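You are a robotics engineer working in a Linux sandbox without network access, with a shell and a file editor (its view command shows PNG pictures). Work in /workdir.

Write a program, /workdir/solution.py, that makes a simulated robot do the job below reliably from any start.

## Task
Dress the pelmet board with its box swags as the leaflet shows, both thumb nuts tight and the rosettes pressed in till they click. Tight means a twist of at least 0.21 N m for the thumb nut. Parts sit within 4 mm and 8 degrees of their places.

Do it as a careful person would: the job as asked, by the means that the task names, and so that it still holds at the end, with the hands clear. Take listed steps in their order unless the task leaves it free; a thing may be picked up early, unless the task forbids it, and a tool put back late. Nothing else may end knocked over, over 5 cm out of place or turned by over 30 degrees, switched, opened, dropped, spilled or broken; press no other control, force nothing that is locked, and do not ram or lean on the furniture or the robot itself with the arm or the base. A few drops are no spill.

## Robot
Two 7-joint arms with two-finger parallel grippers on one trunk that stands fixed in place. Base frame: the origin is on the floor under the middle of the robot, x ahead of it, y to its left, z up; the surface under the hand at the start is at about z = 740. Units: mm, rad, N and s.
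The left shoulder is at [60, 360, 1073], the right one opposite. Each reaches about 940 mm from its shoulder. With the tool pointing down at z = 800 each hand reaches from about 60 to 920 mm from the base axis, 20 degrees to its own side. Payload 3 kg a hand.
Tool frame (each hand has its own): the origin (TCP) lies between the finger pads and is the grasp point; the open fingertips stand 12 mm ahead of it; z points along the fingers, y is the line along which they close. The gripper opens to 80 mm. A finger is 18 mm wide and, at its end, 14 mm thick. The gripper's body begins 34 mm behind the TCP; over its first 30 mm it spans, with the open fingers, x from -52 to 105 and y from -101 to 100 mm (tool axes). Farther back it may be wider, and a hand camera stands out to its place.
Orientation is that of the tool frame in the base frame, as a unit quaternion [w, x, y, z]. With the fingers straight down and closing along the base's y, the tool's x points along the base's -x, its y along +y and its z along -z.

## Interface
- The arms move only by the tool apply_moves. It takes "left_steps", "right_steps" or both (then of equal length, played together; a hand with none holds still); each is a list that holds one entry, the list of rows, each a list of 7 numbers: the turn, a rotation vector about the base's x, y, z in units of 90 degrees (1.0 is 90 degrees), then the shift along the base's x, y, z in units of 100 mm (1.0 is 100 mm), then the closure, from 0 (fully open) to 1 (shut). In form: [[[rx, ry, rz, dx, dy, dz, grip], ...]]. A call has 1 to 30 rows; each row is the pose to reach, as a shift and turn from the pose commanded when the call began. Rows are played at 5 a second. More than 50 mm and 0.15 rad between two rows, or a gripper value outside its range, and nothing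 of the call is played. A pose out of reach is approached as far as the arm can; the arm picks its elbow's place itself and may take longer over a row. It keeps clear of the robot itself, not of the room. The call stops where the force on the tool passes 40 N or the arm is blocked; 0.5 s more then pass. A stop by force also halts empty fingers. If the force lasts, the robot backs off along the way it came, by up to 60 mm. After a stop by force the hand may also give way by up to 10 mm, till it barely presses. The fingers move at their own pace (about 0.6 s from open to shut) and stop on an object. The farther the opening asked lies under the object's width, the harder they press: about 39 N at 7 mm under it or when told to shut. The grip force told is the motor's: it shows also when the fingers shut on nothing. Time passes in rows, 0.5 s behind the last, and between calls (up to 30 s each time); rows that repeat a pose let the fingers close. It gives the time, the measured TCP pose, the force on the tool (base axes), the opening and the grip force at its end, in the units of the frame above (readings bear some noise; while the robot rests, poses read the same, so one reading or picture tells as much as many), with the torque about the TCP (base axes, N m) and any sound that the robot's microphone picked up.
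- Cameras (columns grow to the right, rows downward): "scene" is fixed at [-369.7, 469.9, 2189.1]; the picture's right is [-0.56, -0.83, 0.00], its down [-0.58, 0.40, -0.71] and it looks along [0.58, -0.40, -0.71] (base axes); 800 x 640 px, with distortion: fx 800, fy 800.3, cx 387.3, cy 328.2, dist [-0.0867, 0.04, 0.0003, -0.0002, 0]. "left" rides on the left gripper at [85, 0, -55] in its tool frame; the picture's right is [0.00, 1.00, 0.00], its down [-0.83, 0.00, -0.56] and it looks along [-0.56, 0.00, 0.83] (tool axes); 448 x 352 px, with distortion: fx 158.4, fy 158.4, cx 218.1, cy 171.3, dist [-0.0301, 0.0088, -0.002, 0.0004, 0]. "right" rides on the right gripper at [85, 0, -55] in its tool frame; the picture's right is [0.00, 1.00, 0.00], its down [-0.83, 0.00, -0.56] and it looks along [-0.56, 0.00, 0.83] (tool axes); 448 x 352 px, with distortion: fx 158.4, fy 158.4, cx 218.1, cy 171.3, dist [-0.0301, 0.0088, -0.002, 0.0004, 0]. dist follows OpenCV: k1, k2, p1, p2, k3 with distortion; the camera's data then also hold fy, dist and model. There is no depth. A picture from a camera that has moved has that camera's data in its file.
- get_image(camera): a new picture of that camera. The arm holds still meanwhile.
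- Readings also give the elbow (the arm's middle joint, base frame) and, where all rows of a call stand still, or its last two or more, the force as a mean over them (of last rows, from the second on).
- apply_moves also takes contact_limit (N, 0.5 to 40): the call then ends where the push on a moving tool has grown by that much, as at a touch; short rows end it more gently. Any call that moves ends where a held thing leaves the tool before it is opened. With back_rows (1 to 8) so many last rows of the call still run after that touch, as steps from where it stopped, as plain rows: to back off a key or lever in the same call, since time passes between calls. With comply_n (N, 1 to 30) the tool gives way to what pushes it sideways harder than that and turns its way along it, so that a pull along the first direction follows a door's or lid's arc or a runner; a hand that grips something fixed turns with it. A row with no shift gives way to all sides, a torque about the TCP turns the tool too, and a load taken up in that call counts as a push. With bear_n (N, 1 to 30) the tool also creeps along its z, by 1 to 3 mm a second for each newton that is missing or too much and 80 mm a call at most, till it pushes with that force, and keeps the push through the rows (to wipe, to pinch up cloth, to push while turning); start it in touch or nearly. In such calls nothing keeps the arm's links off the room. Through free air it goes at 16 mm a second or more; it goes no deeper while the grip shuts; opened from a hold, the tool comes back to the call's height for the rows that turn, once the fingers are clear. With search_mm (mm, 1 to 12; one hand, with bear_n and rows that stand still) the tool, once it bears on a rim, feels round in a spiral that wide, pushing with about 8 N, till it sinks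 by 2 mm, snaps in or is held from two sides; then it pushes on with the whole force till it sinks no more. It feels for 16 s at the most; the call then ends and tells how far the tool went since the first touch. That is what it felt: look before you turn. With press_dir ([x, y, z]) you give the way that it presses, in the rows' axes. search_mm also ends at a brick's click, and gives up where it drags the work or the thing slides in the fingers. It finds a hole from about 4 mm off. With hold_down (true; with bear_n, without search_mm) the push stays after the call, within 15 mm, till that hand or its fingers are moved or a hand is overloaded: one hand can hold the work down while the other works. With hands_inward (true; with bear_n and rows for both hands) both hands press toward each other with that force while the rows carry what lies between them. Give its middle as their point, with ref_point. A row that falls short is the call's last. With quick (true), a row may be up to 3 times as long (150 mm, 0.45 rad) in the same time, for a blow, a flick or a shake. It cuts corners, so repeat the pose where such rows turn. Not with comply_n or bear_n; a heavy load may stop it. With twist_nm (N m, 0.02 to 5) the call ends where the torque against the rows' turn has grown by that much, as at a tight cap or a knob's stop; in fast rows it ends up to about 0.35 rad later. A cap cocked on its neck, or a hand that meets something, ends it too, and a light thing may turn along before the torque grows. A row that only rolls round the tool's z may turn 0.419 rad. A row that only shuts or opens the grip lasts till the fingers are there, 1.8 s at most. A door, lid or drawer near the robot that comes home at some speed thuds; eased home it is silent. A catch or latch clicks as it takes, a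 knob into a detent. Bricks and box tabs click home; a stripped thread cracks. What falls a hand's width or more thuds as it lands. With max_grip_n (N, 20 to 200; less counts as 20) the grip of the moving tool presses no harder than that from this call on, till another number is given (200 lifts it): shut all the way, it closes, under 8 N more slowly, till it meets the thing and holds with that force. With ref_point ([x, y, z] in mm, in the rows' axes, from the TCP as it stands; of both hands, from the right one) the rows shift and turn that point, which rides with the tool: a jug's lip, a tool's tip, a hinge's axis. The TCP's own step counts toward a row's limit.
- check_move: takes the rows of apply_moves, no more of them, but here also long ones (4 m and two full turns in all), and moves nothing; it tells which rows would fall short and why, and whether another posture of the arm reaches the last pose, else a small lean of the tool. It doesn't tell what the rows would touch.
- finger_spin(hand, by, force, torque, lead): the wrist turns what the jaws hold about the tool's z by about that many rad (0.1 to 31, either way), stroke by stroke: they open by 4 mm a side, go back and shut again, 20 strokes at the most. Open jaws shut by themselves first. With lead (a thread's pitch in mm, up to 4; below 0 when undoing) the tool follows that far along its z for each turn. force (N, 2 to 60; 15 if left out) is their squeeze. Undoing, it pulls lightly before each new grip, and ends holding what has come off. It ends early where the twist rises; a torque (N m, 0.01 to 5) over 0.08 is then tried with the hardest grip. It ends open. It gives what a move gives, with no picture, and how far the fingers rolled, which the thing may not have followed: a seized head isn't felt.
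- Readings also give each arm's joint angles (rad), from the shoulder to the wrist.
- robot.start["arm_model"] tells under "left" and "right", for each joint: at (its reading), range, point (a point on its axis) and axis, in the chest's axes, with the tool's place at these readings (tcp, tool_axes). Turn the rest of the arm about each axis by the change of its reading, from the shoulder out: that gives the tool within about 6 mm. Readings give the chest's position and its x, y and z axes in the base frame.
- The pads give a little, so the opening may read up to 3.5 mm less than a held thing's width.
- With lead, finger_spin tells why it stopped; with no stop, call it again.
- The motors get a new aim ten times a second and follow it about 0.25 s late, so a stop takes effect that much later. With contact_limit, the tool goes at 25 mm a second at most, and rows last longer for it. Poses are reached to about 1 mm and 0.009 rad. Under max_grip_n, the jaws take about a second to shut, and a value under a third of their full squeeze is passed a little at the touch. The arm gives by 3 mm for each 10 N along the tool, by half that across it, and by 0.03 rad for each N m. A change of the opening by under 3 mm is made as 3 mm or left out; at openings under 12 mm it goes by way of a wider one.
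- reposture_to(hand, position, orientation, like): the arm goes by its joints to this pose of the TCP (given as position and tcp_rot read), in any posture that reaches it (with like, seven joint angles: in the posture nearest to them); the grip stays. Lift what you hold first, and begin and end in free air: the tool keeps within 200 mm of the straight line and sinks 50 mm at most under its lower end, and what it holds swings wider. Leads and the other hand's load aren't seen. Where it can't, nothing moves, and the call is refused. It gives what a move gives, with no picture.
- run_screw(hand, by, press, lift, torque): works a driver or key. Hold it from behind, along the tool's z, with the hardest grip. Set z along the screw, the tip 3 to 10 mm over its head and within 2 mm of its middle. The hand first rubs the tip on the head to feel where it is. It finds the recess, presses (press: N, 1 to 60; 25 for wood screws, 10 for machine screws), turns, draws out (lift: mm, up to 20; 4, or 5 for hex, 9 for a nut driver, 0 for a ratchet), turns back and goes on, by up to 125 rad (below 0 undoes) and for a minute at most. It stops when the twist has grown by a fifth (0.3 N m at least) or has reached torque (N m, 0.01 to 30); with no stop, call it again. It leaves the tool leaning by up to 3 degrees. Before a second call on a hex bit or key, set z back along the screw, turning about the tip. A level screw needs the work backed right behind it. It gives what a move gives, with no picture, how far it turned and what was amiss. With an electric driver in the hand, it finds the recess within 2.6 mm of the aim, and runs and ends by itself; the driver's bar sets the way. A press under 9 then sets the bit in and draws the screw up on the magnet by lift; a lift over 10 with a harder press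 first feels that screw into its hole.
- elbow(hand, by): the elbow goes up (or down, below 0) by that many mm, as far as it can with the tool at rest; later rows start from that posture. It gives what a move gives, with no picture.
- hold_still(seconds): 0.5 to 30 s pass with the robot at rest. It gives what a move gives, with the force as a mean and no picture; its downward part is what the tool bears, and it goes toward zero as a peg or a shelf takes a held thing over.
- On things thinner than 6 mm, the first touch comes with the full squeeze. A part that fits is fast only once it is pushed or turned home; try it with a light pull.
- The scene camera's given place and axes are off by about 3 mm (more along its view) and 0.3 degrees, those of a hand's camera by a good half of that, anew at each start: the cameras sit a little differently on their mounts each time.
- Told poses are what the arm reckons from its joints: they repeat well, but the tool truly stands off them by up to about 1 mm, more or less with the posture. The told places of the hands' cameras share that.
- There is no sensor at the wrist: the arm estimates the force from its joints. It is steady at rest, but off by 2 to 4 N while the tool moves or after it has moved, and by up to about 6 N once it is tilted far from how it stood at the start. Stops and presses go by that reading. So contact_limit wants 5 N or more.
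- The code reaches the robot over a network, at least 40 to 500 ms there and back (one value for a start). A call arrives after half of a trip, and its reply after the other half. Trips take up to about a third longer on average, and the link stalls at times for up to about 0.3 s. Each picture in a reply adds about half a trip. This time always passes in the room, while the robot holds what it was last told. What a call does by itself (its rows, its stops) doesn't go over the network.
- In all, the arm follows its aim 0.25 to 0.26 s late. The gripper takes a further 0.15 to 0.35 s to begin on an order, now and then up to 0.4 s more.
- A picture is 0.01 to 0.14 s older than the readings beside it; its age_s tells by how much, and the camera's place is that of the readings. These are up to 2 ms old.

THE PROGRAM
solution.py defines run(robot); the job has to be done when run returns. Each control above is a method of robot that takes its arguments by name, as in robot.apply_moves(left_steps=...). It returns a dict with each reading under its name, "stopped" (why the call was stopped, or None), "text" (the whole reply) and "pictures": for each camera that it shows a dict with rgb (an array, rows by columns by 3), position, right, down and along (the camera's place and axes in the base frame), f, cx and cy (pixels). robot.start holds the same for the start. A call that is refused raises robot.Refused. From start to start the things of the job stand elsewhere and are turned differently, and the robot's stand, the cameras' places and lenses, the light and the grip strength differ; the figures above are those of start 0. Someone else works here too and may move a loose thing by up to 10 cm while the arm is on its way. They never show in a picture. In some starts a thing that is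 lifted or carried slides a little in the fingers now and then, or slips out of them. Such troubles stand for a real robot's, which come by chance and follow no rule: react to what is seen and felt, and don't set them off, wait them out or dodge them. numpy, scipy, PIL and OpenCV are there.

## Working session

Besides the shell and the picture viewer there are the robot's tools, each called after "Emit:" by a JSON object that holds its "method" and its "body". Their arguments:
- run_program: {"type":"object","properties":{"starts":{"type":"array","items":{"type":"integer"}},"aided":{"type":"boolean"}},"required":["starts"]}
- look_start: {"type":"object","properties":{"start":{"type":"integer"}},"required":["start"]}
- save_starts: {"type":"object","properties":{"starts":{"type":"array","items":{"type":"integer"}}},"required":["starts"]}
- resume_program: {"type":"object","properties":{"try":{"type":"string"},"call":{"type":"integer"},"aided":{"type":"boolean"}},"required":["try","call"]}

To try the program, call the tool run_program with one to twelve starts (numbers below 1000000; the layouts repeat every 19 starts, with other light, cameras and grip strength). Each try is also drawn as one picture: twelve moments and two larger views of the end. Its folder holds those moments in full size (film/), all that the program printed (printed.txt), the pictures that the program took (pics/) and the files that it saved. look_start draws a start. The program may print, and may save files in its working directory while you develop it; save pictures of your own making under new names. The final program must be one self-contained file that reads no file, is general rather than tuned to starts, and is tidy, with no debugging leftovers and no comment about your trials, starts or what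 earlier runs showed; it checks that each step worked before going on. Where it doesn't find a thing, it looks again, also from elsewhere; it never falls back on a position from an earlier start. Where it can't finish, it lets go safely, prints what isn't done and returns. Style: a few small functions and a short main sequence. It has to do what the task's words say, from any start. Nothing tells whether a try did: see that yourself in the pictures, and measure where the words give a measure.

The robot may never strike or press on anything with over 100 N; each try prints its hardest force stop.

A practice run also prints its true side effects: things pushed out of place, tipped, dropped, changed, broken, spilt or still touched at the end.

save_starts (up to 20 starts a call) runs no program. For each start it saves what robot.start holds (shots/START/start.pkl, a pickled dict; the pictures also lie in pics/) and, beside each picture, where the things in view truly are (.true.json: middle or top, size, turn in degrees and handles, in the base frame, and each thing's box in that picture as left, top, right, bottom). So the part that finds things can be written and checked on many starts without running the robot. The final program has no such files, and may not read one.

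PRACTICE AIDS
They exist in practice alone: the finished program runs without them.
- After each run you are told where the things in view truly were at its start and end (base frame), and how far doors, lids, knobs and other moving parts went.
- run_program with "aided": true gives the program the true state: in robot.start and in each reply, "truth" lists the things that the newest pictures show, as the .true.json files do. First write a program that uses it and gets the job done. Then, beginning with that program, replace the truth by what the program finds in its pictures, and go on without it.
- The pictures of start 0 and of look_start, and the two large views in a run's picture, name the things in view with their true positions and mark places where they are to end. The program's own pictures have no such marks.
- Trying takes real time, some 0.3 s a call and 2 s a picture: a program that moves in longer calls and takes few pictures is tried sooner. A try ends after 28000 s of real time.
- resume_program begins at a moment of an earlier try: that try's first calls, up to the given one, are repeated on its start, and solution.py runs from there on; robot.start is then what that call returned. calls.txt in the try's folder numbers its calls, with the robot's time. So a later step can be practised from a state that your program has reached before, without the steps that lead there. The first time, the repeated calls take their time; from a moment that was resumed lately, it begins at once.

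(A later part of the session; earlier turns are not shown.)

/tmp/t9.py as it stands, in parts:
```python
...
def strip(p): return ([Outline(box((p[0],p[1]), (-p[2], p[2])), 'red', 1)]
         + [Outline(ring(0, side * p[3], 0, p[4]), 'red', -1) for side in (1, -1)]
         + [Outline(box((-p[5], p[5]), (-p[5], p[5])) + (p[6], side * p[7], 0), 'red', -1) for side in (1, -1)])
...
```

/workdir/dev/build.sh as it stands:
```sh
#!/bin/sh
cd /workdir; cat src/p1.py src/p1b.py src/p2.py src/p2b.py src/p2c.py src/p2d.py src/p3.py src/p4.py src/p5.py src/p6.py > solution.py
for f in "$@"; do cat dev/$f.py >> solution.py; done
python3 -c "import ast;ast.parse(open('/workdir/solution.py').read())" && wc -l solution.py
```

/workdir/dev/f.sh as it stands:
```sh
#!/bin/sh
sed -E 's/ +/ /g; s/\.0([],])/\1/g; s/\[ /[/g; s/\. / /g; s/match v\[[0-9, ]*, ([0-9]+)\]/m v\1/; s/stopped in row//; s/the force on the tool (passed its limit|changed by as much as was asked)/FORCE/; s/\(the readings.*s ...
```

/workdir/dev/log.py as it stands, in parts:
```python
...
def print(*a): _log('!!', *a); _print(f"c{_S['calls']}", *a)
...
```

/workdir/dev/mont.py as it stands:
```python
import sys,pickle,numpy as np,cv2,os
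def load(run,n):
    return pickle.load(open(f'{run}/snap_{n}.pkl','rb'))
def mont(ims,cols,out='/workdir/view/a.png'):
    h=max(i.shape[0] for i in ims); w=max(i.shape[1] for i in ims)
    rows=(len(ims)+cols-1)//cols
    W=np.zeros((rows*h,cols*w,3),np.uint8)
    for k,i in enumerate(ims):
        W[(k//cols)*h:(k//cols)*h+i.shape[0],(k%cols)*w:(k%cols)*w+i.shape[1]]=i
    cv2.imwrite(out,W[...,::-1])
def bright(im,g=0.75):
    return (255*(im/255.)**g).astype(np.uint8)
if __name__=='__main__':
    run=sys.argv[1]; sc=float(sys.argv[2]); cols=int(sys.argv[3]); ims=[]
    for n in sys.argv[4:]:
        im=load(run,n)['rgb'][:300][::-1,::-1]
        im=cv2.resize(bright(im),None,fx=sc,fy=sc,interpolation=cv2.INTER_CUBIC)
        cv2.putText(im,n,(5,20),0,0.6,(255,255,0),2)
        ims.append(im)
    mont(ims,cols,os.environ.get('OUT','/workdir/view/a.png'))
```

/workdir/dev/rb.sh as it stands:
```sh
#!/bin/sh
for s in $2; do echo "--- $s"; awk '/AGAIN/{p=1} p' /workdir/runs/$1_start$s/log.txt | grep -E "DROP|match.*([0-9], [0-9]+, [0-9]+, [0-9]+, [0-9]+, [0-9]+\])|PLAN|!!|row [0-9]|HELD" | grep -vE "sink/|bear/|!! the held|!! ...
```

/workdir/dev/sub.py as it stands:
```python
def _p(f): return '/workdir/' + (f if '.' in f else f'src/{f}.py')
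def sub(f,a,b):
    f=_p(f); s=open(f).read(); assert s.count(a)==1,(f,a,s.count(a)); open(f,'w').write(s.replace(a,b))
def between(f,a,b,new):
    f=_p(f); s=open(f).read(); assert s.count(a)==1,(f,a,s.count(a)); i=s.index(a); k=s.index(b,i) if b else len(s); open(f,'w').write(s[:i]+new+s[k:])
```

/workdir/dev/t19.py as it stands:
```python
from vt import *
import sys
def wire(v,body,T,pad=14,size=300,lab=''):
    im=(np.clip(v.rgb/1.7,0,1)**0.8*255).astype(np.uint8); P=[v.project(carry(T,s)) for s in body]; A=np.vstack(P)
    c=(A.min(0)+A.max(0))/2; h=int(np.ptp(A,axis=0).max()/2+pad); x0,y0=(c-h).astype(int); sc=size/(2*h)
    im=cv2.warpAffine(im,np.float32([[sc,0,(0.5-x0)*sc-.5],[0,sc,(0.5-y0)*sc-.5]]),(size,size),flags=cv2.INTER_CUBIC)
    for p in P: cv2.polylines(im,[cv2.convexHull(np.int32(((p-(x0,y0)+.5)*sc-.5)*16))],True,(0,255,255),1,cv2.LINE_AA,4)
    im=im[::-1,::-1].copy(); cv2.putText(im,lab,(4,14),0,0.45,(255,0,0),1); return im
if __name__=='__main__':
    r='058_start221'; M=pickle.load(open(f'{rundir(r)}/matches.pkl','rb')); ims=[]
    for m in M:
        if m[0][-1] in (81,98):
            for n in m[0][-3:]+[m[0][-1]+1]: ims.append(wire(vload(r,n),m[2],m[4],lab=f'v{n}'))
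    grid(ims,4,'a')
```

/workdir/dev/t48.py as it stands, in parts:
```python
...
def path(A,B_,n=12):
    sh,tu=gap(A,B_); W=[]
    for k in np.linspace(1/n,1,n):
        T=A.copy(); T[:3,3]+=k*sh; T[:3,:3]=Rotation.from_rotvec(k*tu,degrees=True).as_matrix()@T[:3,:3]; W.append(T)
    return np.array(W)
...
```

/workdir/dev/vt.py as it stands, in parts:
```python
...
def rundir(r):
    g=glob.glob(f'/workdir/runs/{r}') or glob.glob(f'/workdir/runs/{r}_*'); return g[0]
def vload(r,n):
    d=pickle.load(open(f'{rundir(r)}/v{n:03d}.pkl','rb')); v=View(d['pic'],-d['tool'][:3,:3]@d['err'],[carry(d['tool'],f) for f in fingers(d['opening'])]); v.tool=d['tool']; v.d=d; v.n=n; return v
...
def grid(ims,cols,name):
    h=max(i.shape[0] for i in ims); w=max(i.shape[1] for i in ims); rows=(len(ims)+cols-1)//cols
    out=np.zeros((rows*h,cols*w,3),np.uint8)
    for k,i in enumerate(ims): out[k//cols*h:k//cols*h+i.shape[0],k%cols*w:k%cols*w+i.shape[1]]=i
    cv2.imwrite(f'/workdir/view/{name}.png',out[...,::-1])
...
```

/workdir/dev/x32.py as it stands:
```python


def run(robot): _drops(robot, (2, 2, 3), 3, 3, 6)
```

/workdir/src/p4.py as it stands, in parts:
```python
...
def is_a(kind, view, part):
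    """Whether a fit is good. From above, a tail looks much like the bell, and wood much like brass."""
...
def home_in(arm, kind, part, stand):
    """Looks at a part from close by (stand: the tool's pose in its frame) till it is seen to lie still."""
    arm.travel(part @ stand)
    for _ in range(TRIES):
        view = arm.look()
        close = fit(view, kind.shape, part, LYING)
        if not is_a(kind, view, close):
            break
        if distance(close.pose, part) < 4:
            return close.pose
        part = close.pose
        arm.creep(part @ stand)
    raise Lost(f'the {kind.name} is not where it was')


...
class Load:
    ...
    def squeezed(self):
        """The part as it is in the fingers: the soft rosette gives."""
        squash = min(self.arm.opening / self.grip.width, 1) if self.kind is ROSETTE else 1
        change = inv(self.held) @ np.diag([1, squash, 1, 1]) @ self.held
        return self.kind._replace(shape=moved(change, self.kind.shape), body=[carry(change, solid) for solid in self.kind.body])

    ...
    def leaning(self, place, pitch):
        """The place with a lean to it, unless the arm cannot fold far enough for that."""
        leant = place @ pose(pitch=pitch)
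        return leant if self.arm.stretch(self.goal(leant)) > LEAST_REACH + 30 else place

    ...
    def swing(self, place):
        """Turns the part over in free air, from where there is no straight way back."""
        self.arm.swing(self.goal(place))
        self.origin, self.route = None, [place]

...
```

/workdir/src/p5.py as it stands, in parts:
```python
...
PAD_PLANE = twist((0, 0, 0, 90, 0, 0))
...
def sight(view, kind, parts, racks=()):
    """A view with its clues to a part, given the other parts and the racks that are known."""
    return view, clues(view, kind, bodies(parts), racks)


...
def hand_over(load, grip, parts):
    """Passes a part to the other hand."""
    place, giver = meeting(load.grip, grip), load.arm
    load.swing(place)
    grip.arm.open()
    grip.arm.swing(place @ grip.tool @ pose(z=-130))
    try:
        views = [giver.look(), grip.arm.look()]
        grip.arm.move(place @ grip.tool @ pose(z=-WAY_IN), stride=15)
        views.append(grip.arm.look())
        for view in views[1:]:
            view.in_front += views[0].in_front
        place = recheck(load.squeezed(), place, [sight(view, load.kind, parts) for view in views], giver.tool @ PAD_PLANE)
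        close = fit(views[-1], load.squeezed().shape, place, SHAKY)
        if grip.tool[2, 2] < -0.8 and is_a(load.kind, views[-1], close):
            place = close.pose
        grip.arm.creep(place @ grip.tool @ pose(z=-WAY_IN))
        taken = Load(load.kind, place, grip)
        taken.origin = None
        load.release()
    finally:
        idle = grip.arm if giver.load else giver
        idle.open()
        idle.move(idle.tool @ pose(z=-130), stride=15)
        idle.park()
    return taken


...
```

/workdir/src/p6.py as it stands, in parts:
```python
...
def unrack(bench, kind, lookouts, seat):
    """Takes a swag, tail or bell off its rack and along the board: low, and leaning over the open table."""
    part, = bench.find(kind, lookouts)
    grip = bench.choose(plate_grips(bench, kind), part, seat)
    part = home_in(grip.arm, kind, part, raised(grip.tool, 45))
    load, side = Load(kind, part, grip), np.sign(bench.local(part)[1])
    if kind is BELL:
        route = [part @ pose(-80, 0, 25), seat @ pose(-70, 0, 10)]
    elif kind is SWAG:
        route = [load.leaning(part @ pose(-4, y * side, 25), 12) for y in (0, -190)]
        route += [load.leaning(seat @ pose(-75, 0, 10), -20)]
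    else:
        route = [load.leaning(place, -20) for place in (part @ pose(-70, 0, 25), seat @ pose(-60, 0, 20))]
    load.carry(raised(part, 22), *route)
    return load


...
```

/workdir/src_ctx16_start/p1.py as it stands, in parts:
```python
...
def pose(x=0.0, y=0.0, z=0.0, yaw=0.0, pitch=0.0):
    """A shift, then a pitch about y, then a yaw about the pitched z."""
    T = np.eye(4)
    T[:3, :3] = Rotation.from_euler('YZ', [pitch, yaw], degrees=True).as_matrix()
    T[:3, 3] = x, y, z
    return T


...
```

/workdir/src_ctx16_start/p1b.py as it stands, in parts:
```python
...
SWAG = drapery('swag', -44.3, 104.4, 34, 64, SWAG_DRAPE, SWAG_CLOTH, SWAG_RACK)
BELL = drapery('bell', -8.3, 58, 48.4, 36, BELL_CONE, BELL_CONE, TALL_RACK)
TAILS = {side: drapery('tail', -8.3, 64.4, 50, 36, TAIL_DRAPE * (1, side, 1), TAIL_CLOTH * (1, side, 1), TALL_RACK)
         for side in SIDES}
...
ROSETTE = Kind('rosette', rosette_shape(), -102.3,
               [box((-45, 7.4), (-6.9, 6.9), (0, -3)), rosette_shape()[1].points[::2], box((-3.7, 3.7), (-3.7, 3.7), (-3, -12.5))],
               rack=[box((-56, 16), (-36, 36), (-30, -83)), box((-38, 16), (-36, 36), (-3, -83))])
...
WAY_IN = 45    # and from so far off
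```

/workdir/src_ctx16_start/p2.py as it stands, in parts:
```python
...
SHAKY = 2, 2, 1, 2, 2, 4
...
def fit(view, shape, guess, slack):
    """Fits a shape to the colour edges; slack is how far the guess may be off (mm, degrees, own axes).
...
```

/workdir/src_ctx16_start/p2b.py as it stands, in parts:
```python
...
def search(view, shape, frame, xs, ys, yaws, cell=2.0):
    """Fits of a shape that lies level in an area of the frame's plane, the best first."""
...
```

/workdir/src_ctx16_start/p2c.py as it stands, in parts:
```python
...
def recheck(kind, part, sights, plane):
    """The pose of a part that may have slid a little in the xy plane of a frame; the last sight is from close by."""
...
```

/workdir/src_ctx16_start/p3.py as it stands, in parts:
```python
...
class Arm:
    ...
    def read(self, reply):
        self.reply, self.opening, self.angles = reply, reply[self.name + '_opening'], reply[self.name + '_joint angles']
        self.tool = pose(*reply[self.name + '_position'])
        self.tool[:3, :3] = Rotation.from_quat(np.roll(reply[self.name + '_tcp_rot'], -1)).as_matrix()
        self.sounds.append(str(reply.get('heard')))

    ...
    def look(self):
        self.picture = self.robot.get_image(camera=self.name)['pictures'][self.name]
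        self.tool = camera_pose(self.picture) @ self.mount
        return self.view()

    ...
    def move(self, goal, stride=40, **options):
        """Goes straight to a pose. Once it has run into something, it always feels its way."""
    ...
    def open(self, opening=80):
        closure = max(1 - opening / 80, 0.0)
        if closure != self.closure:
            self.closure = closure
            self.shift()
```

```bash
cd /workdir && cat > /tmp/e.py <<'E'
import sys; sys.path.insert(0,'/workdir/dev')
from sub import *
sub('p6',"""        route = [load.leaning(part @ pose(-4, y * side, 25), 12) for y in (0, -190)]
        route += [load.leaning(seat @ pose(-75, 0, 10), -20)]
""","""        route = [part @ pose(-6, y * side, 25) for y in (0, -190)]
""")
between('p5',"    grip.arm.swing(place @ grip.tool @ pose(z=-130))","        close = fit(",'''    grip.arm.swing(place @ grip.tool @ pose(z=-130))
    try:
        giver_view = giver.look()
        sights = [sight(giver_view, load.kind, parts)]
        for back in (130, 75, WAY_IN):
            grip.arm.move(place @ grip.tool @ pose(z=-back), stride=15, contact_limit=15)
            view = grip.arm.look()
            view.in_front += giver_view.in_front
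            sights.append(sight(view, load.kind, parts))
            place = recheck(load.squeezed(), place, sights, giver.tool @ PAD_PLANE)
''')
sub('p5',"""        close = fit(views[-1], load.squeezed().shape, place, SHAKY)
        if grip.tool[2, 2] < -0.8 and is_a(load.kind, views[-1], close):""","""        close = fit(view, load.squeezed().shape, place, SHAKY)
        if grip.tool[2, 2] < -0.8 and is_a(load.kind, view, close):""")
E
python3 /tmp/e.py && sed -i 's/^def run(robot): _drops.*/def run(robot): _drops(robot, (5, 5, 6), 6, 3, 6)/' dev/x32.py && dev/build.sh log drop x29 x31 x32
```

```text
1739 solution.py
```

Emit:
{"method": "run_program", "body": {"starts": [0,1,2,3,4,5,6,15], "aided": true}}

```text
start 0: the program ran to its end; ended at 1019 s after 459 calls; force stops 0; side effects: pm tail l on the floor; picture: runs/076_start0/film.png
truly, at the start (base frame, mm): sample swag middle [587.0, 235.0, 815.0], turned -90.0 degrees; sample swag middle [587.0, -535.0, 815.0], turned -90.0 degrees; pleated tail middle [733.0, 160.0, 832.0], turned -90.0 degrees; pleated tail middle [733.0, -460.0, 832.0], turned -90.0 degrees; fabric bell middle [732.0, 260.0, 858.0], turned -90.0 degrees; cover strip middle [647.0, -173.0, 756.0], turned -90.0 degrees; thumb nut middle [576.0, -149.0, 747.0], turned -62.0 degrees; gold rosette middle [760.0, -554.0, 814.0], turned -90.0 degrees; thumb nut middle [548.0, -91.0, 747.0], turned -84.0 degrees; gold rosette middle [760.0, -626.0, 814.0], turned -90.0 degrees
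truly, at the end (base frame, mm): sample swag middle [727.0, -36.0, 870.0], turned -90.0 degrees; sample swag middle [727.0, -264.0, 870.0], turned -90.0 degrees; pleated tail middle [448.0, -100.0, 32.0], turned -64.0 degrees; pleated tail middle [733.0, -460.0, 832.0], turned -90.0 degrees; fabric bell middle [723.0, -151.0, 877.0], turned -90.0 degrees; cover strip middle [588.0, -173.0, 754.0], turned -90.0 degrees; thumb nut middle [543.0, -300.0, 747.0], turned -69.0 degrees; gold rosette middle [760.0, -554.0, 814.0], turned -90.0 degrees; thumb nut middle [542.0, -51.0, 747.0], turned -66.0 degrees; gold rosette middle [761.0, -626.0, 814.0], turned -90.0 degrees
the left tail: LOST after 2 drops

start 1: the program ran to its end; ended at 965 s after 385 calls; force stops 0; side effects: none; picture: runs/076_start1/film.png
truly, at the start (base frame, mm): sample swag middle [587.0, 235.0, 815.0], turned -90.0 degrees; sample swag middle [587.0, -535.0, 815.0], turned -90.0 degrees; pleated tail middle [733.0, 160.0, 832.0], turned -90.0 degrees; pleated tail middle [733.0, -460.0, 832.0], turned -90.0 degrees; fabric bell middle [732.0, 260.0, 858.0], turned -90.0 degrees; cover strip middle [665.0, -131.0, 756.0], turned -95.0 degrees; thumb nut middle [560.0, -51.0, 747.0], turned -120.0 degrees; gold rosette middle [760.0, -554.0, 814.0], turned -90.0 degrees; thumb nut middle [583.0, -154.0, 747.0], turned -87.0 degrees; gold rosette middle [760.0, -626.0, 814.0], turned -90.0 degrees
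truly, at the end (base frame, mm): sample swag middle [727.0, -36.0, 870.0], turned -90.0 degrees; sample swag middle [727.0, -265.0, 870.0], turned -90.0 degrees; pleated tail middle [716.0, -791.0, 745.0], turned 22.0 degrees; pleated tail middle [733.0, -460.0, 832.0], turned -90.0 degrees; fabric bell middle [722.0, -149.0, 877.0], turned -91.0 degrees; cover strip middle [591.0, -130.0, 755.0], turned -90.0 degrees; thumb nut middle [542.0, -6.0, 747.0], turned -119.0 degrees; gold rosette middle [760.0, -554.0, 814.0], turned -90.0 degrees; thumb nut middle [542.0, -256.0, 747.0], turned -87.0 degrees; gold rosette middle [760.0, -626.0, 814.0], turned -90.0 degrees
the left tail: LOST after 1 drops

start 2: the program ran to its end; ended at 1338 s after 537 calls; force stops 0; side effects: none; picture: runs/076_start2/film.png
truly, at the start (base frame, mm): sample swag middle [587.0, 235.0, 815.0], turned -90.0 degrees; sample swag middle [587.0, -535.0, 815.0], turned -90.0 degrees; pleated tail middle [733.0, 160.0, 832.0], turned -90.0 degrees; pleated tail middle [733.0, -460.0, 832.0], turned -90.0 degrees; fabric bell middle [732.0, 260.0, 858.0], turned -90.0 degrees; cover strip middle [650.0, -170.0, 756.0], turned -90.0 degrees; thumb nut middle [586.0, -142.0, 747.0], turned -96.0 degrees; gold rosette middle [761.0, -554.0, 814.0], turned -90.0 degrees; thumb nut middle [573.0, -209.0, 747.0], turned -102.0 degrees; gold rosette middle [761.0, -626.0, 814.0], turned -90.0 degrees
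truly, at the end (base frame, mm): sample swag middle [727.0, -35.0, 870.0], turned -90.0 degrees; sample swag middle [727.0, -264.0, 870.0], turned -90.0 degrees; pleated tail middle [724.0, 52.0, 851.0], turned -90.0 degrees; pleated tail middle [725.0, -352.0, 851.0], turned -90.0 degrees; fabric bell middle [723.0, -150.0, 877.0], turned -90.0 degrees; cover strip middle [598.0, -169.0, 756.0], turned -90.0 degrees; thumb nut middle [542.0, -45.0, 747.0], turned -97.0 degrees; gold rosette middle [761.0, -554.0, 814.0], turned -90.0 degrees; thumb nut middle [544.0, -295.0, 747.0], turned -114.0 degrees; gold rosette middle [761.0, -626.0, 814.0], turned -90.0 degrees; pelmet leaflet middle [1069.0, -150.0, 973.0], turned -90.0 degrees
the right tail: PLACED after 3 drops

start 3: the program ran to its end; ended at 2697 s after 1087 calls; force stops 0; side effects: none; picture: runs/076_start3/film.png
truly, at the start (base frame, mm): sample swag middle [587.0, 235.0, 815.0], turned -90.0 degrees; sample swag middle [587.0, -535.0, 815.0], turned -90.0 degrees; pleated tail middle [733.0, 160.0, 832.0], turned -90.0 degrees; pleated tail middle [733.0, -460.0, 832.0], turned -90.0 degrees; fabric bell middle [732.0, 260.0, 858.0], turned -90.0 degrees; cover strip middle [657.0, -127.0, 756.0], turned -90.0 degrees; thumb nut middle [576.0, -159.0, 747.0], turned -100.0 degrees; gold rosette middle [760.0, -554.0, 814.0], turned -90.0 degrees; thumb nut middle [569.0, -102.0, 747.0], turned -119.0 degrees; gold rosette middle [760.0, -626.0, 814.0], turned -90.0 degrees
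truly, at the end (base frame, mm): sample swag middle [727.0, -36.0, 870.0], turned -90.0 degrees; sample swag middle [727.0, -265.0, 870.0], turned -90.0 degrees; pleated tail middle [724.0, 51.0, 851.0], turned -90.0 degrees; pleated tail middle [724.0, -353.0, 851.0], turned -90.0 degrees; fabric bell middle [722.0, -150.0, 877.0], turned -90.0 degrees; cover strip middle [590.0, -127.0, 754.0], turned -90.0 degrees; thumb nut middle [542.0, -250.0, 747.0], turned -111.0 degrees; gold rosette middle [760.0, -554.0, 814.0], turned -90.0 degrees; thumb nut middle [544.0, -3.0, 747.0], turned -89.0 degrees; gold rosette middle [760.0, -626.0, 814.0], turned -90.0 degrees; pelmet leaflet middle [1069.0, -150.0, 973.0], turned -90.0 degrees
the left tail: PLACED after 3 drops
the right tail: PLACED after 3 drops

start 4: the program ran to its end; ended at 728 s after 313 calls; force stops 0; side effects: none; picture: runs/076_start4/film.png
truly, at the start (base frame, mm): sample swag middle [587.0, 235.0, 815.0], turned -90.0 degrees; sample swag middle [587.0, -535.0, 815.0], turned -90.0 degrees; pleated tail middle [733.0, 160.0, 832.0], turned -90.0 degrees; pleated tail middle [733.0, -460.0, 832.0], turned -90.0 degrees; fabric bell middle [732.0, 260.0, 858.0], turned -90.0 degrees; cover strip middle [667.0, -142.0, 756.0], turned -99.0 degrees; thumb nut middle [555.0, -64.0, 747.0], turned -104.0 degrees; gold rosette middle [760.0, -554.0, 814.0], turned -90.0 degrees; thumb nut middle [551.0, -140.0, 747.0], turned -95.0 degrees; gold rosette middle [760.0, -626.0, 814.0], turned -90.0 degrees
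truly, at the end (base frame, mm): sample swag middle [727.0, -37.0, 870.0], turned -90.0 degrees; sample swag middle [727.0, -265.0, 870.0], turned -90.0 degrees; pleated tail middle [680.0, -691.0, 748.0], turned -175.0 degrees; pleated tail middle [733.0, -460.0, 832.0], turned -90.0 degrees; fabric bell middle [722.0, -149.0, 877.0], turned -91.0 degrees; cover strip middle [599.0, -140.0, 756.0], turned -90.0 degrees; thumb nut middle [543.0, -18.0, 747.0], turned -104.0 degrees; gold rosette middle [760.0, -554.0, 814.0], turned -90.0 degrees; gold rosette middle [760.0, -626.0, 814.0], turned -90.0 degrees
the left tail: LOST after 1 drops

start 5: the program ran to its end; ended at 572 s after 244 calls; force stops 0; side effects: pm tail l on the floor; picture: runs/076_start5/film.png
truly, at the start (base frame, mm): sample swag middle [587.0, 235.0, 815.0], turned -90.0 degrees; sample swag middle [587.0, -535.0, 815.0], turned -90.0 degrees; pleated tail middle [733.0, 160.0, 832.0], turned -90.0 degrees; pleated tail middle [733.0, -460.0, 832.0], turned -90.0 degrees; fabric bell middle [732.0, 260.0, 858.0], turned -90.0 degrees; cover strip middle [641.0, -157.0, 756.0], turned -87.0 degrees; thumb nut middle [552.0, -100.0, 747.0], turned -100.0 degrees; gold rosette middle [760.0, -554.0, 814.0], turned -90.0 degrees; thumb nut middle [552.0, -173.0, 747.0], turned -115.0 degrees; gold rosette middle [760.0, -626.0, 814.0], turned -90.0 degrees
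truly, at the end (base frame, mm): sample swag middle [727.0, -36.0, 870.0], turned -90.0 degrees; sample swag middle [727.0, -265.0, 870.0], turned -90.0 degrees; pleated tail middle [414.0, -60.0, 32.0], turned 62.0 degrees; pleated tail middle [733.0, -460.0, 832.0], turned -90.0 degrees; fabric bell middle [722.0, -151.0, 877.0], turned -89.0 degrees; cover strip middle [590.0, -157.0, 755.0], turned -89.0 degrees; thumb nut middle [542.0, -30.0, 747.0], turned -103.0 degrees; gold rosette middle [760.0, -554.0, 814.0], turned -90.0 degrees; thumb nut middle [541.0, -280.0, 747.0], turned -114.0 degrees; gold rosette middle [760.0, -626.0, 814.0], turned -90.0 degrees
the left tail: LOST after 1 drops

start 6: the program ran to its end; ended at 997 s after 415 calls; force stops 0; side effects: none; picture: runs/076_start6/film.png
truly, at the start (base frame, mm): sample swag middle [587.0, 235.0, 815.0], turned -90.0 degrees; sample swag middle [587.0, -535.0, 815.0], turned -90.0 degrees; pleated tail middle [733.0, 160.0, 832.0], turned -90.0 degrees; pleated tail middle [733.0, -460.0, 832.0], turned -90.0 degrees; fabric bell middle [732.0, 260.0, 858.0], turned -90.0 degrees; cover strip middle [679.0, -151.0, 756.0], turned -88.0 degrees; thumb nut middle [558.0, -123.0, 747.0], turned -122.0 degrees; gold rosette middle [760.0, -554.0, 814.0], turned -90.0 degrees; thumb nut middle [561.0, -233.0, 747.0], turned -81.0 degrees; gold rosette middle [760.0, -626.0, 814.0], turned -90.0 degrees
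truly, at the end (base frame, mm): sample swag middle [727.0, -36.0, 870.0], turned -90.0 degrees; sample swag middle [727.0, -265.0, 870.0], turned -90.0 degrees; pleated tail middle [660.0, -704.0, 772.0], turned 82.0 degrees; pleated tail middle [733.0, -460.0, 832.0], turned -90.0 degrees; fabric bell middle [723.0, -150.0, 877.0], turned -90.0 degrees; cover strip middle [585.0, -151.0, 753.0], turned -91.0 degrees; thumb nut middle [540.0, -25.0, 747.0], turned -121.0 degrees; gold rosette middle [760.0, -554.0, 814.0], turned -90.0 degrees; thumb nut middle [541.0, -275.0, 747.0], turned -81.0 degrees; gold rosette middle [760.0, -626.0, 814.0], turned -90.0 degrees
the left tail: LOST after 2 drops

start 15: the program ran to its end; ended at 1682 s after 683 calls; force stops 0; side effects: none; picture: runs/076_start15/film.png
truly, at the start (base frame, mm): sample swag middle [581.0, -249.0, 815.0], turned -135.0 degrees; sample swag middle [37.0, -793.0, 815.0], turned -135.0 degrees; pleated tail middle [632.0, -405.0, 832.0], turned -135.0 degrees; pleated tail middle [193.0, -844.0, 832.0], turned -135.0 degrees; fabric bell middle [701.0, -334.0, 858.0], turned -135.0 degrees; cover strip middle [365.0, -569.0, 756.0], turned -137.0 degrees; thumb nut middle [324.0, -480.0, 747.0], turned -151.0 degrees; gold rosette middle [146.0, -930.0, 814.0], turned -135.0 degrees; thumb nut middle [244.0, -556.0, 747.0], turned -119.0 degrees; gold rosette middle [95.0, -980.0, 814.0], turned -135.0 degrees
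truly, at the end (base frame, mm): sample swag middle [488.0, -540.0, 870.0], turned -135.0 degrees; sample swag middle [327.0, -701.0, 870.0], turned -135.0 degrees; pleated tail middle [549.0, -476.0, 851.0], turned -136.0 degrees; pleated tail middle [111.0, -724.0, 765.0], turned -158.0 degrees; fabric bell middle [405.0, -617.0, 877.0], turned -135.0 degrees; cover strip middle [314.0, -513.0, 753.0], turned -135.0 degrees; thumb nut middle [359.0, -393.0, 747.0], turned -100.0 degrees; gold rosette middle [146.0, -930.0, 814.0], turned -135.0 degrees; thumb nut middle [191.0, -574.0, 747.0], turned -112.0 degrees; gold rosette middle [95.0, -980.0, 814.0], turned -135.0 degrees
the left tail: PLACED after 3 drops
the right tail: LOST after 2 drops
```

```bash
cd /workdir && dev/rb.sh 076 "0 1 2 3 4 5 6 15" 34 | sed -E 's/ up \[([^]]*)\]/ u[\1]/g; s/!! //g'
```

```text
--- 0
 DROP [-60 229 28.]; v40 q -0.01 [34 -624 14.] u[0.69 -0.46 -0.56];is not to be found on the bench; v50 q 0.32 [-89 213 -138.] u[1 -0.06 -0.03]; PLAN [(r 12) (l 62) (r 50)];MEASURE is no longer as it was gripped;is no longer as it was gripped; c293 r STOP -68 -529 -111 row 15; v70 q 0.79 [-50 -560 -154.] u[0.02 1 -0 ]; PLAN [(r 10) (l 50)]; HELD; DROP [-61 202 30.]; v86 q 0.00 [-31 76 -27.] u[0.05 1 0.06];is not to be found on the bench; v96 q 0.00 [-38 -66 -47.] u[-0.88 -0.38 -0.28];is not to be found on the bench; v106 q 0.00 [-42 41 -31.] u[-0.02 0.99 0.13];is not to be found on the bench;
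--- 1
 DROP [-60 229 27.]; v40 q 0.44 [-120 217 -125.] u[0.95 -0.26 -0.18]; PLAN [(l 64) (r 50)]; c210 r STOP -124 131 266 row 9; c223 l STOP -66 530 -57 row 4; v55 q 0.75 [-97 470 -159.] u[1 0.03 -0.01]; PLAN [(l 12) (r 62) (l 50)];is not where it was; c310 r STOP -69 -529 -53 row 3; v74 q 0.70 [-55 -533 -176.] u[-0.98 0 0.18]; PLAN [(r 64) (l 62) (r 50)];the fingers missed the tail; c383 r STOP -69 -530 -50 row 24;
--- 2
 DROP [-61 -256 23.]; v45 q 0.77 [-75 -234 -150.] u[0.95 -0.22 0.21]; PLAN [(r 12) (l 62) (r 50)]; HELD; DROP [-60 -228 28.]; v65 q 0.40 [-92 -209 -139.] u[1 0.01 -0.01]; PLAN [(r 12) (l 62) (r 50)]; HELD; DROP [-60 -229 28.]; v85 q 0.75 [-78 -200 -148.] u[0.97 -0.16 0.18]; PLAN [(r 12) (l 62) (r 50)];is not where it was; c437 r STOP -68 -528 -54 row 4; v99 q 0.69 [-118 -592 -163.] u[1 0.02 0.03]; PLAN [(r 64) (l 62) (r 50)]; HELD;
--- 3
 DROP [-61 230 28.]; v46 q 0.35 [-90 204 -147.] u[1 -0 0.06]; PLAN [(r 12) (l 62) (r 50)]; HELD; DROP [-60 229 28.]; v66 q 0.75 [-76 202 -150.] u[0.96 0.21 0.18]; PLAN [(r 12) (l 62) (r 50)];MEASURE is no longer as it was gripped;is no longer as it was gripped; c366 r STOP -68 -530 -49 row 24; v86 q 0.70 [-78 -546 -154.] u[0.01 1 -0.01]; PLAN [(r 10) (l 50)]; HELD; DROP [-37 312 16.]; v102 q 0.85 [-80 235 -151.] u[0.96 0.27 0.11]; PLAN [(r 12) (l 62) (r 50)];MEASURE is no longer as it was gripped;is no longer as it was gripped; c542 r STOP -70 -530 -48 row 24; v122 q 0.68 [-174 -599 -164.] u[1 0.08 0.06]; PLAN [(r 64) (l 50)];MEASURE is no longer as it was gripped;is no longer as it was gripped; c617 l STOP -69 528 -25 row 20; v138 q 0.64 [-79 528 -153.] u[0.07 -1 -0.01]; PLAN [(l 10) (r 50)]; HELD; DROP [-60 -202 31.]; v159 q 0.64 [-99 -172 -138.] u[1 -0.01 -0.03]; PLAN [(r 12) (l 62) (r 50)]; HELD; DROP [-60 -201 31.];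 v179 q 0.86 [-180 -202 -145.] u[0.96 0.22 -0.14]; PLAN [(r 12) (l 62) (r 50)];
--- 4
 DROP [-38 310 16.]; v39 q 0.96 [-10 311 -83.] u[0.04 -0 1 ]; PLAN [(r 64) (l 62) (r 50)];the fingers missed the tail; c231 r STOP -70 -530 -14 row 18; v54 q 0.72 [-56 -541 -177.] u[-0.98 -0 0.2 ]; PLAN [(r 62) (l 50)]; c271 r STOP -52 -594 -135 row 11; v65 q 0.71 [-58 -540 -175.] u[-0.98 0.03 0.18]; PLAN [(r 62) (l 50)]; c310 r STOP -51 -575 -146 row 11;
--- 5
 DROP [-61 202 31.]; v40 q 0.19 [40 -82 -140.] u[-0.28 0.82 0.5 ];is not to be found on the bench; v50 q 0.12 [28 -4 -143.] u[-0.11 0.97 0.22];is not to be found on the bench; v60 q 0.00 [-55 -17 8.] u[-0.74 -0.64 -0.21];is not to be found on the bench;
--- 6
 DROP [-60 310 17.]; v40 q 0.75 [-162 285 -155.] u[1 0.02 -0.07]; PLAN [(l 64) (r 50)]; c206 r STOP -124 134 289 row 6; c219 l STOP -68 529 -52 row 3; v55 q 0.71 [-92 467 -164.] u[1 0.05 0.05]; PLAN [(l 12) (r 62) (l 50)];is not where it was; c306 r STOP -68 -528 -54 row 3; v74 q 0.68 [-60 -531 -177.] u[-0.98 0 0.2 ]; PLAN [(r 64) (l 62) (r 50)]; HELD;the right hand cannot reach; c413 r STOP -69 -530 -49 row 24;
--- 15
 DROP [-38 310 17.]; v45 q 0.70 [-72 244 -148.] u[0.97 0.16 0.19]; PLAN [(r 12) (l 62) (r 50)]; HELD; DROP [-61 311 18.]; v65 q 0.64 [-128 301 -151.] u[0.99 0 -0.11]; PLAN [(r 12) (l 62) (r 50)]; HELD; DROP [-60 203 31.]; v85 q 0.70 [-160 211 -135.] u[0.93 -0.35 -0.14]; PLAN [(l 62) (r 50)];refused reposture_to it found no way there; nothing moved;the left hand cannot reach; v95 q 0.70 [-159 210 -135.] u[0.93 -0.33 -0.14];lies out of reach; v105 q 0.69 [-161 211 -134.] u[0.91 -0.39 -0.15]; PLAN [(l 30) (r 50)]; HELD; DROP [-60 -229 28.]; v126 q 0.57 [-87 -49 -103.] u[0.03 -0 -1 ]; PLAN [(r 14) (l 62) (r 50)]; HELD; DROP [-60 -255 25.]; v146 q 0.77 [-147 -282 -159.]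 u[1 -0 -0.02];lies out of reach; v156 q 0.76 [-147 -282 -159.] u[1 -0.05 -0.01];lies out of reach;
```

```bash
cd /workdir && for s in 0 1 3 4 6; do echo "-- $s"; awk '/AGAIN/{p=1} p' runs/076_start$s/log.txt | grep -E "RE centre|PLAN|!! MEAS|!! the (tail is not wh|fingers)|row [0-9].*touch|HELD" | grep -vE "sink/|bear/| -6[89]\.[0-9]* +-?5[23]| -70\.[0-9]* +-?5[23]" | python3 -c "
import sys,re,numpy as np
o=[]
for l in sys.stdin:
    m=re.search(r'v\[.*?(\d+)\] RE centre \[(.*?)\].*TRUE \[(.*?)\] tilt (\S+) vs (\S+) moved \[(.*?)\]',l)
    if m:
        e=np.array(m[2].split(),float)-np.array(m[3].split(),float); mv=np.array(m[6].split(),float)
        o.append(f'v{m[1]}:e{np.linalg.norm(e):.0f}/t{float(m[5])-float(m[4]):.0f}/m{np.linalg.norm(mv[3:]):.0f}')
    elif 'RE centre' in l: o.append('RE?')
    elif 'PLAN' in l: o.append('\n P'+','.join(a+b for a,b in re.findall(r\"\('(\w+)', .*?, .*?\], (\d+)\)\",l)))
    elif 'HELD' in l: o.append('OK')
    elif 'touch' in l: o.append('TOUCH')
    else: o.append(l.strip()[3:22])
print(' '.join(o))
"; done
```

```text
-- 0

 Pr12,l62,r50 v51:e1/t2/m1 v53:e2/t0/m6 v54:e2/t0/m2 v55:e2/t0/m0 v57:e8/t3/m3 v58:e12/t4/m1 v59:e14/t4/m2 MEASURE the tail is 
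 Pr10,l50 v71:e2/t0/m1 v73:e8/t4/m4 v74:e10/t3/m1 v75:e10/t3/m0 OK
-- 1

 Pl64,r50 v41:e6/t-3/m2 v43:e48/t-29/m28 v44:e41/t-30/m1 v45:e44/t-32/m2 TOUCH TOUCH 
 Pl12,r62,l50 v56:e6/t-3/m1 v58:e2/t-2/m2 v59:e2/t-2/m1 v60:e3/t-4/m2 v62:e11/t5/m1 v63:e10/t5/m1 the tail is not whe 
 Pr64,l62,r50 v75:e2/t2/m0 v77:e15/t4/m9 v78:e18/t6/m3 v79:e27/t10/m7 the fingers missed 
-- 3

 Pr12,l62,r50 v47:e8/t-3/m1 v49:e2/t1/m2 v50:e6/t2/m1 v51:e12/t3/m2 v53:e10/t-2/m2 v54:e9/t-1/m2 v55:e3/t0/m1 OK 
 Pr12,l62,r50 v67:e1/t3/m0 v69:e1/t1/m5 v70:e2/t1/m0 v71:e1/t0/m1 v73:e11/t4/m5 v74:e13/t5/m2 v75:e13/t4/m1 MEASURE the tail is 
 Pr10,l50 v87:e2/t0/m0 v89:e7/t4/m5 v90:e6/t3/m1 v91:e4/t3/m0 OK 
 Pr12,l62,r50 v103:e1/t2/m1 v105:e2/t0/m6 v106:e2/t0/m1 v107:e2/t0/m0 v109:e11/t5/m5 v110:e16/t6/m3 v111:e17/t6/m0 MEASURE the tail is 
 Pr64,l50 v123:e4/t-3/m0 v125:e22/t-14/m13 v126:e22/t-14/m1 v127:e21/t-14/m1 MEASURE the tail is TOUCH 
 Pl10,r50 v139:e3/t0/m1 v141:e7/t-3/m4 v142:e6/t-3/m0 v143:e6/t-4/m1 OK 
 Pr12,l62,r50 v160:e1/t2/m1 v162:e1/t0/m7 v163:e2/t0/m1 v164:e1/t0/m0 v166:e3/t0/m3 v167:e2/t0/m1 v168:e4/t-1/m1 OK 
 Pr12,l62,r50 v180:e3/t1/m0 v182:e1/t-1/m12 v183:e2/t-1/m3 v184:e4/t-1/m2 v186:e22/t13/m11 v187:e23/t12/m1 v188:e25/t13/m1 TOUCH TOUCH 
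 Pl10,r50 v199:e2/t1/m0 v201:e13/t7/m7 v202:e11/t7/m0 v203:e11/t7/m0 OK 
 Pr12,l62,r50 v215:e2/t1/m2 v217:e3/t0/m6 v218:e4/t1/m1 v219:e8/t1/m0 v221:e5/t-3/m1 v222:e4/t-4/m1 v223:e6/t-4/m2 OK
-- 4

 Pr64,l62,r50 v40:e0/t-1/m2 v42:e22/t14/m16 v43:e32/t21/m7 v44:e33/t23/m2 the fingers missed  
 Pr62,l50 v55:e3/t1/m0 
 Pr62,l50 v66:e1/t3/m0
-- 6

 Pl64,r50 v41:e2/t1/m1 v43:e58/t-33/m34 v44:e52/t-36/m3 v45:e53/t-39/m3 TOUCH TOUCH 
 Pl12,r62,l50 v56:e11/t-6/m2 v58:e1/t-1/m1 v59:e3/t-2/m2 v60:e5/t-4/m2 v62:e17/t8/m5 v63:e20/t10/m1 the tail is not whe 
 Pr64,l62,r50 v75:e1/t2/m1 v77:e16/t2/m8 v78:e19/t3/m2 v79:e17/t0/m2 v81:e3/t1/m6 v82:e5/t-2/m4 v83:e8/t-5/m3 OK
```

```bash
cd /workdir/dev && cat t29.py; cat t30.py; cat ft.py | head -40
```

```text
from t19 import *
def rech(r,lasts,size=300):
    M=pickle.load(open(f'{rundir(r)}/matches.pkl','rb')); ims=[]
    for m in M:
        if m[0][-1] in lasts:
            for n in m[0][-3:]: ims.append(wire(vload(r,n),m[2],m[4],lab=f'{r[9:]} v{n}',size=size,pad=25))
    return ims
if __name__=='__main__':
    ims=[]
    for a in sys.argv[1:]:
        r,l=a.split(':'); ims+=rech(r,[int(x) for x in l.split(',')])
    grid(ims,6,'a')
from vt import *
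r=sys.argv[1]; ims=[]
for n in map(int,sys.argv[2].split(',')):
    v=vload(r,n); im=(np.clip(v.rgb/1.7,0,1)**0.8*255).astype(np.uint8)[:300][::-1,::-1].copy(); cv2.putText(im,f'v{n}',(4,14),0,0.5,(255,255,0),1); ims.append(im)
grid(ims,min(3,len(ims)),'a')
import sys,time; sys.path.insert(0,'/workdir/dev')
from vt import *
def draw(v,solids,im=None,col=(0,255,0),sc=1.5):
    if im is None: im=cv2.resize((np.clip(v.rgb/1.7,0,1)**0.8*255).astype(np.uint8)[:300],None,fx=sc,fy=sc)
    for s in solids:
        h=cv2.convexHull(np.int32(16*((v.project(s)+.5)*sc-.5))); cv2.polylines(im,[h],True,col,1,cv2.LINE_AA,4)
    return im
def flip(im,lab):
    im=im[::-1,::-1].copy(); cv2.putText(im,lab,(4,14),0,0.45,(255,255,0),1); return im
def racked(B):
    return {'swagL':(SWAG,B@pose(-141.6,385.3,-44)),'swagR':(SWAG,B@pose(-141.6,-384.7,-44)),'bell':(BELL,B@pose(7.9,411,-8.5)),'tailL':(TAILS[1],B@pose(10.4,310.3,-8.3)),'tailR':(TAILS[-1],B@pose(10.4,-309.6,-8.3)),'ros1':(ROSETTE,B@pose(46.5,-404,-102.3)),'ros2':(ROSETTE,B@pose(46.5,-476,-102.3))}
def hung(B):
    return {'swagL':(SWAG,B@pose(0,114,11)),'swagR':(SWAG,B@pose(0,-114,11)),'bell':(BELL,B@pose(0,0,11)),'tailL':(TAILS[1],B@pose(0,202,11)),'tailR':(TAILS[-1],B@pose(0,-202,11))}
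```

```bash
cd /workdir/dev && python3 t30.py 076_start6 42,43,44 && cp ../view/a.png ../view/b.png && python3 t29.py 076_start6:44 076_start3:111 076_start4:43 076_start3:188
```

```text
(no output)
```

View /workdir/view/a.png

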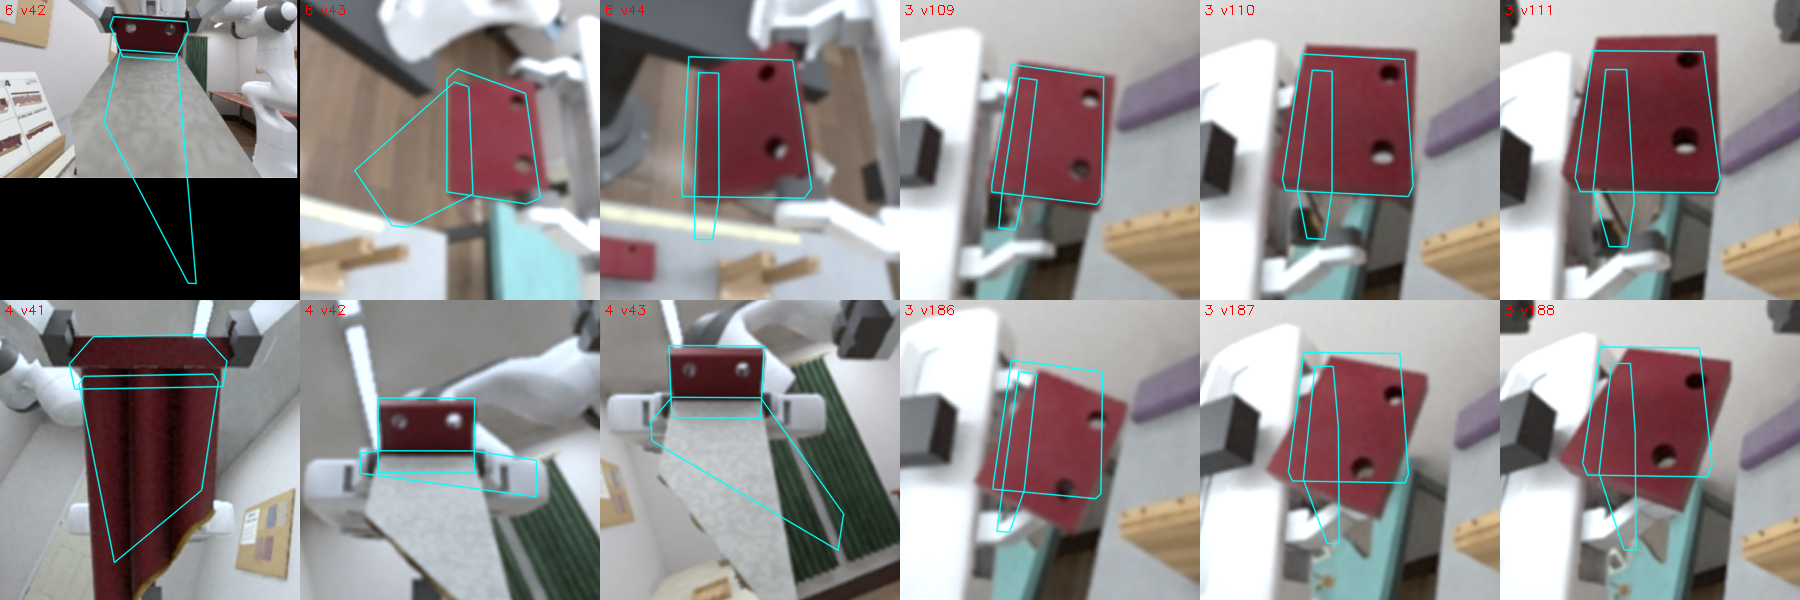

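View /workdir/view/b.png

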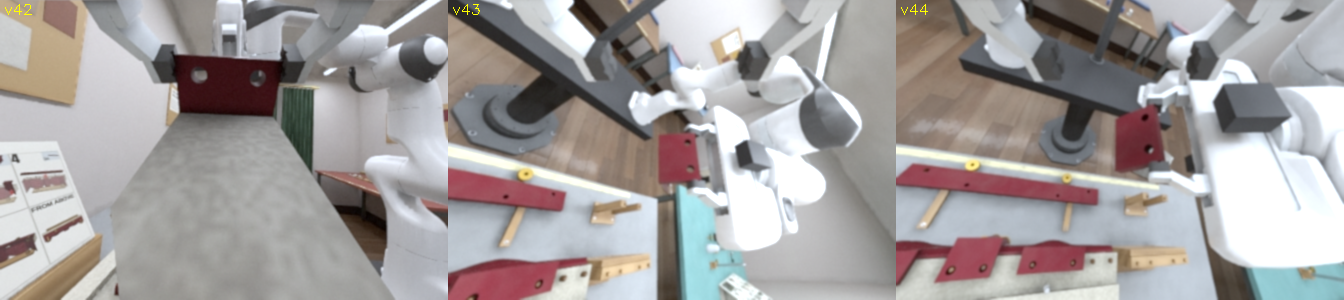

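```bash
cd /workdir/dev && cat > t49.py <<'E'
from t19 import *
import re
def fails(r):
    L=open(rundir(r)+'/log.txt').read().split('\n'); out=[]
    for i,l in enumerate(L):
        if '!! MEASURE' in l: out.append(int(re.search(r' v(\d+) ',L[i-1])[1]))
    return out
if __name__=='__main__':
    ims=[]
    for r in sys.argv[1:]:
        H={h[0]:h for h in pickle.load(open(rundir(r)+'/held.pkl','rb'))}
        for n in fails(r):
            _,name,hand,held,op=H[n]; d=pickle.load(open(f'{rundir(r)}/v{n:03d}.pkl','rb')); v=vload(r,n)
            kind={'tail':TAILS[1],'swag':SWAG,'bell':BELL,'rosette':ROSETTE}[name]
            ims.append(wire(v,kind.body[1:],d['tool']@held,lab=f'{r[9:]} v{n} o{op}',size=300,pad=50))
    grid(ims,6,'a')
E
python3 t49.py 076_start0 076_start3 075_start1
```

```text
(no output)
```

View /workdir/view/a.png

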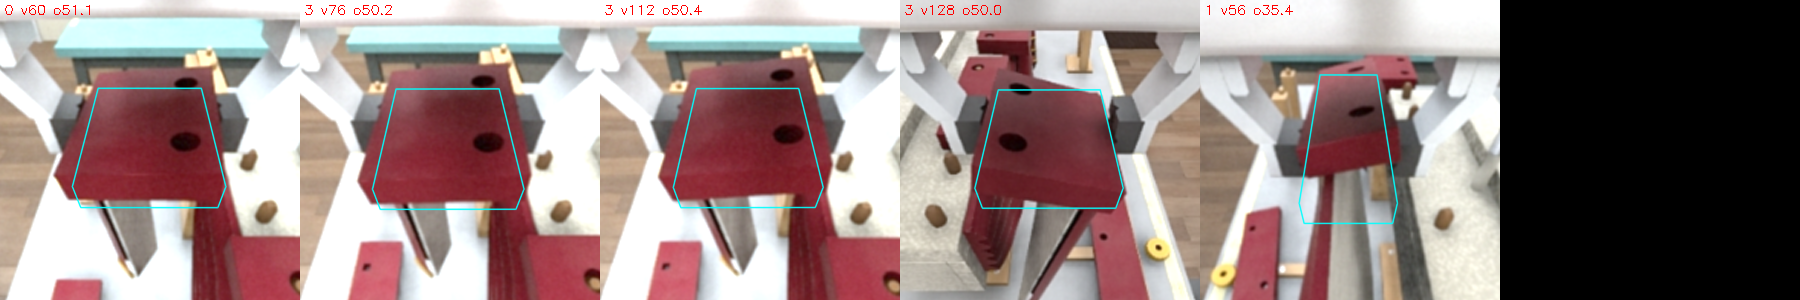

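```bash
cd /workdir/dev && cat t19.py | head -30; grep -n "def vload" -A8 vt.py; cat par.sh
```

```text
from vt import *
import sys
def wire(v,body,T,pad=14,size=300,lab=''):
    im=(np.clip(v.rgb/1.7,0,1)**0.8*255).astype(np.uint8); P=[v.project(carry(T,s)) for s in body]; A=np.vstack(P)
    c=(A.min(0)+A.max(0))/2; h=int(np.ptp(A,axis=0).max()/2+pad); x0,y0=(c-h).astype(int); sc=size/(2*h)
    im=cv2.warpAffine(im,np.float32([[sc,0,(0.5-x0)*sc-.5],[0,sc,(0.5-y0)*sc-.5]]),(size,size),flags=cv2.INTER_CUBIC)
    for p in P: cv2.polylines(im,[cv2.convexHull(np.int32(((p-(x0,y0)+.5)*sc-.5)*16))],True,(0,255,255),1,cv2.LINE_AA,4)
    im=im[::-1,::-1].copy(); cv2.putText(im,lab,(4,14),0,0.45,(255,0,0),1); return im
if __name__=='__main__':
    r='058_start221'; M=pickle.load(open(f'{rundir(r)}/matches.pkl','rb')); ims=[]
    for m in M:
        if m[0][-1] in (81,98):
            for n in m[0][-3:]+[m[0][-1]+1]: ims.append(wire(vload(r,n),m[2],m[4],lab=f'v{n}'))
    grid(ims,4,'a')
32:def vload(r,n):
33-    d=pickle.load(open(f'{rundir(r)}/v{n:03d}.pkl','rb')); v=View(d['pic'],-d['tool'][:3,:3]@d['err'],[carry(d['tool'],f) for f in fingers(d['opening'])]); v.tool=d['tool']; v.d=d; v.n=n; return v
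34-def fits_of(r): return [(n,who,[Outline(*o) for o in sh],g,sl,p) for n,who,sh,g,sl,p in pickle.load(open(f'{rundir(r)}/fits.pkl','rb'))]
35-def grid(ims,cols,name):
36-    h=max(i.shape[0] for i in ims); w=max(i.shape[1] for i in ims); rows=(len(ims)+cols-1)//cols
37-    out=np.zeros((rows*h,cols*w,3),np.uint8)
38-    for k,i in enumerate(ims): out[k//cols*h:k//cols*h+i.shape[0],k%cols*w:k%cols*w+i.shape[1]]=i
39-    cv2.imwrite(f'/workdir/view/{name}.png',out[...,::-1])
40-def show(r,ns,name='a',cols=2,size=(700,480),crop=True,chan=None,first=True):
cd /workdir/dev; python3 $1 0 > /tmp/o0 2>&1 & python3 $1 1 > /tmp/o1 2>&1; wait; cat /tmp/o0 /tmp/o1 | sort -n | sed -E 's/ +/ /g; s/\.([] ])/\1/g'
```

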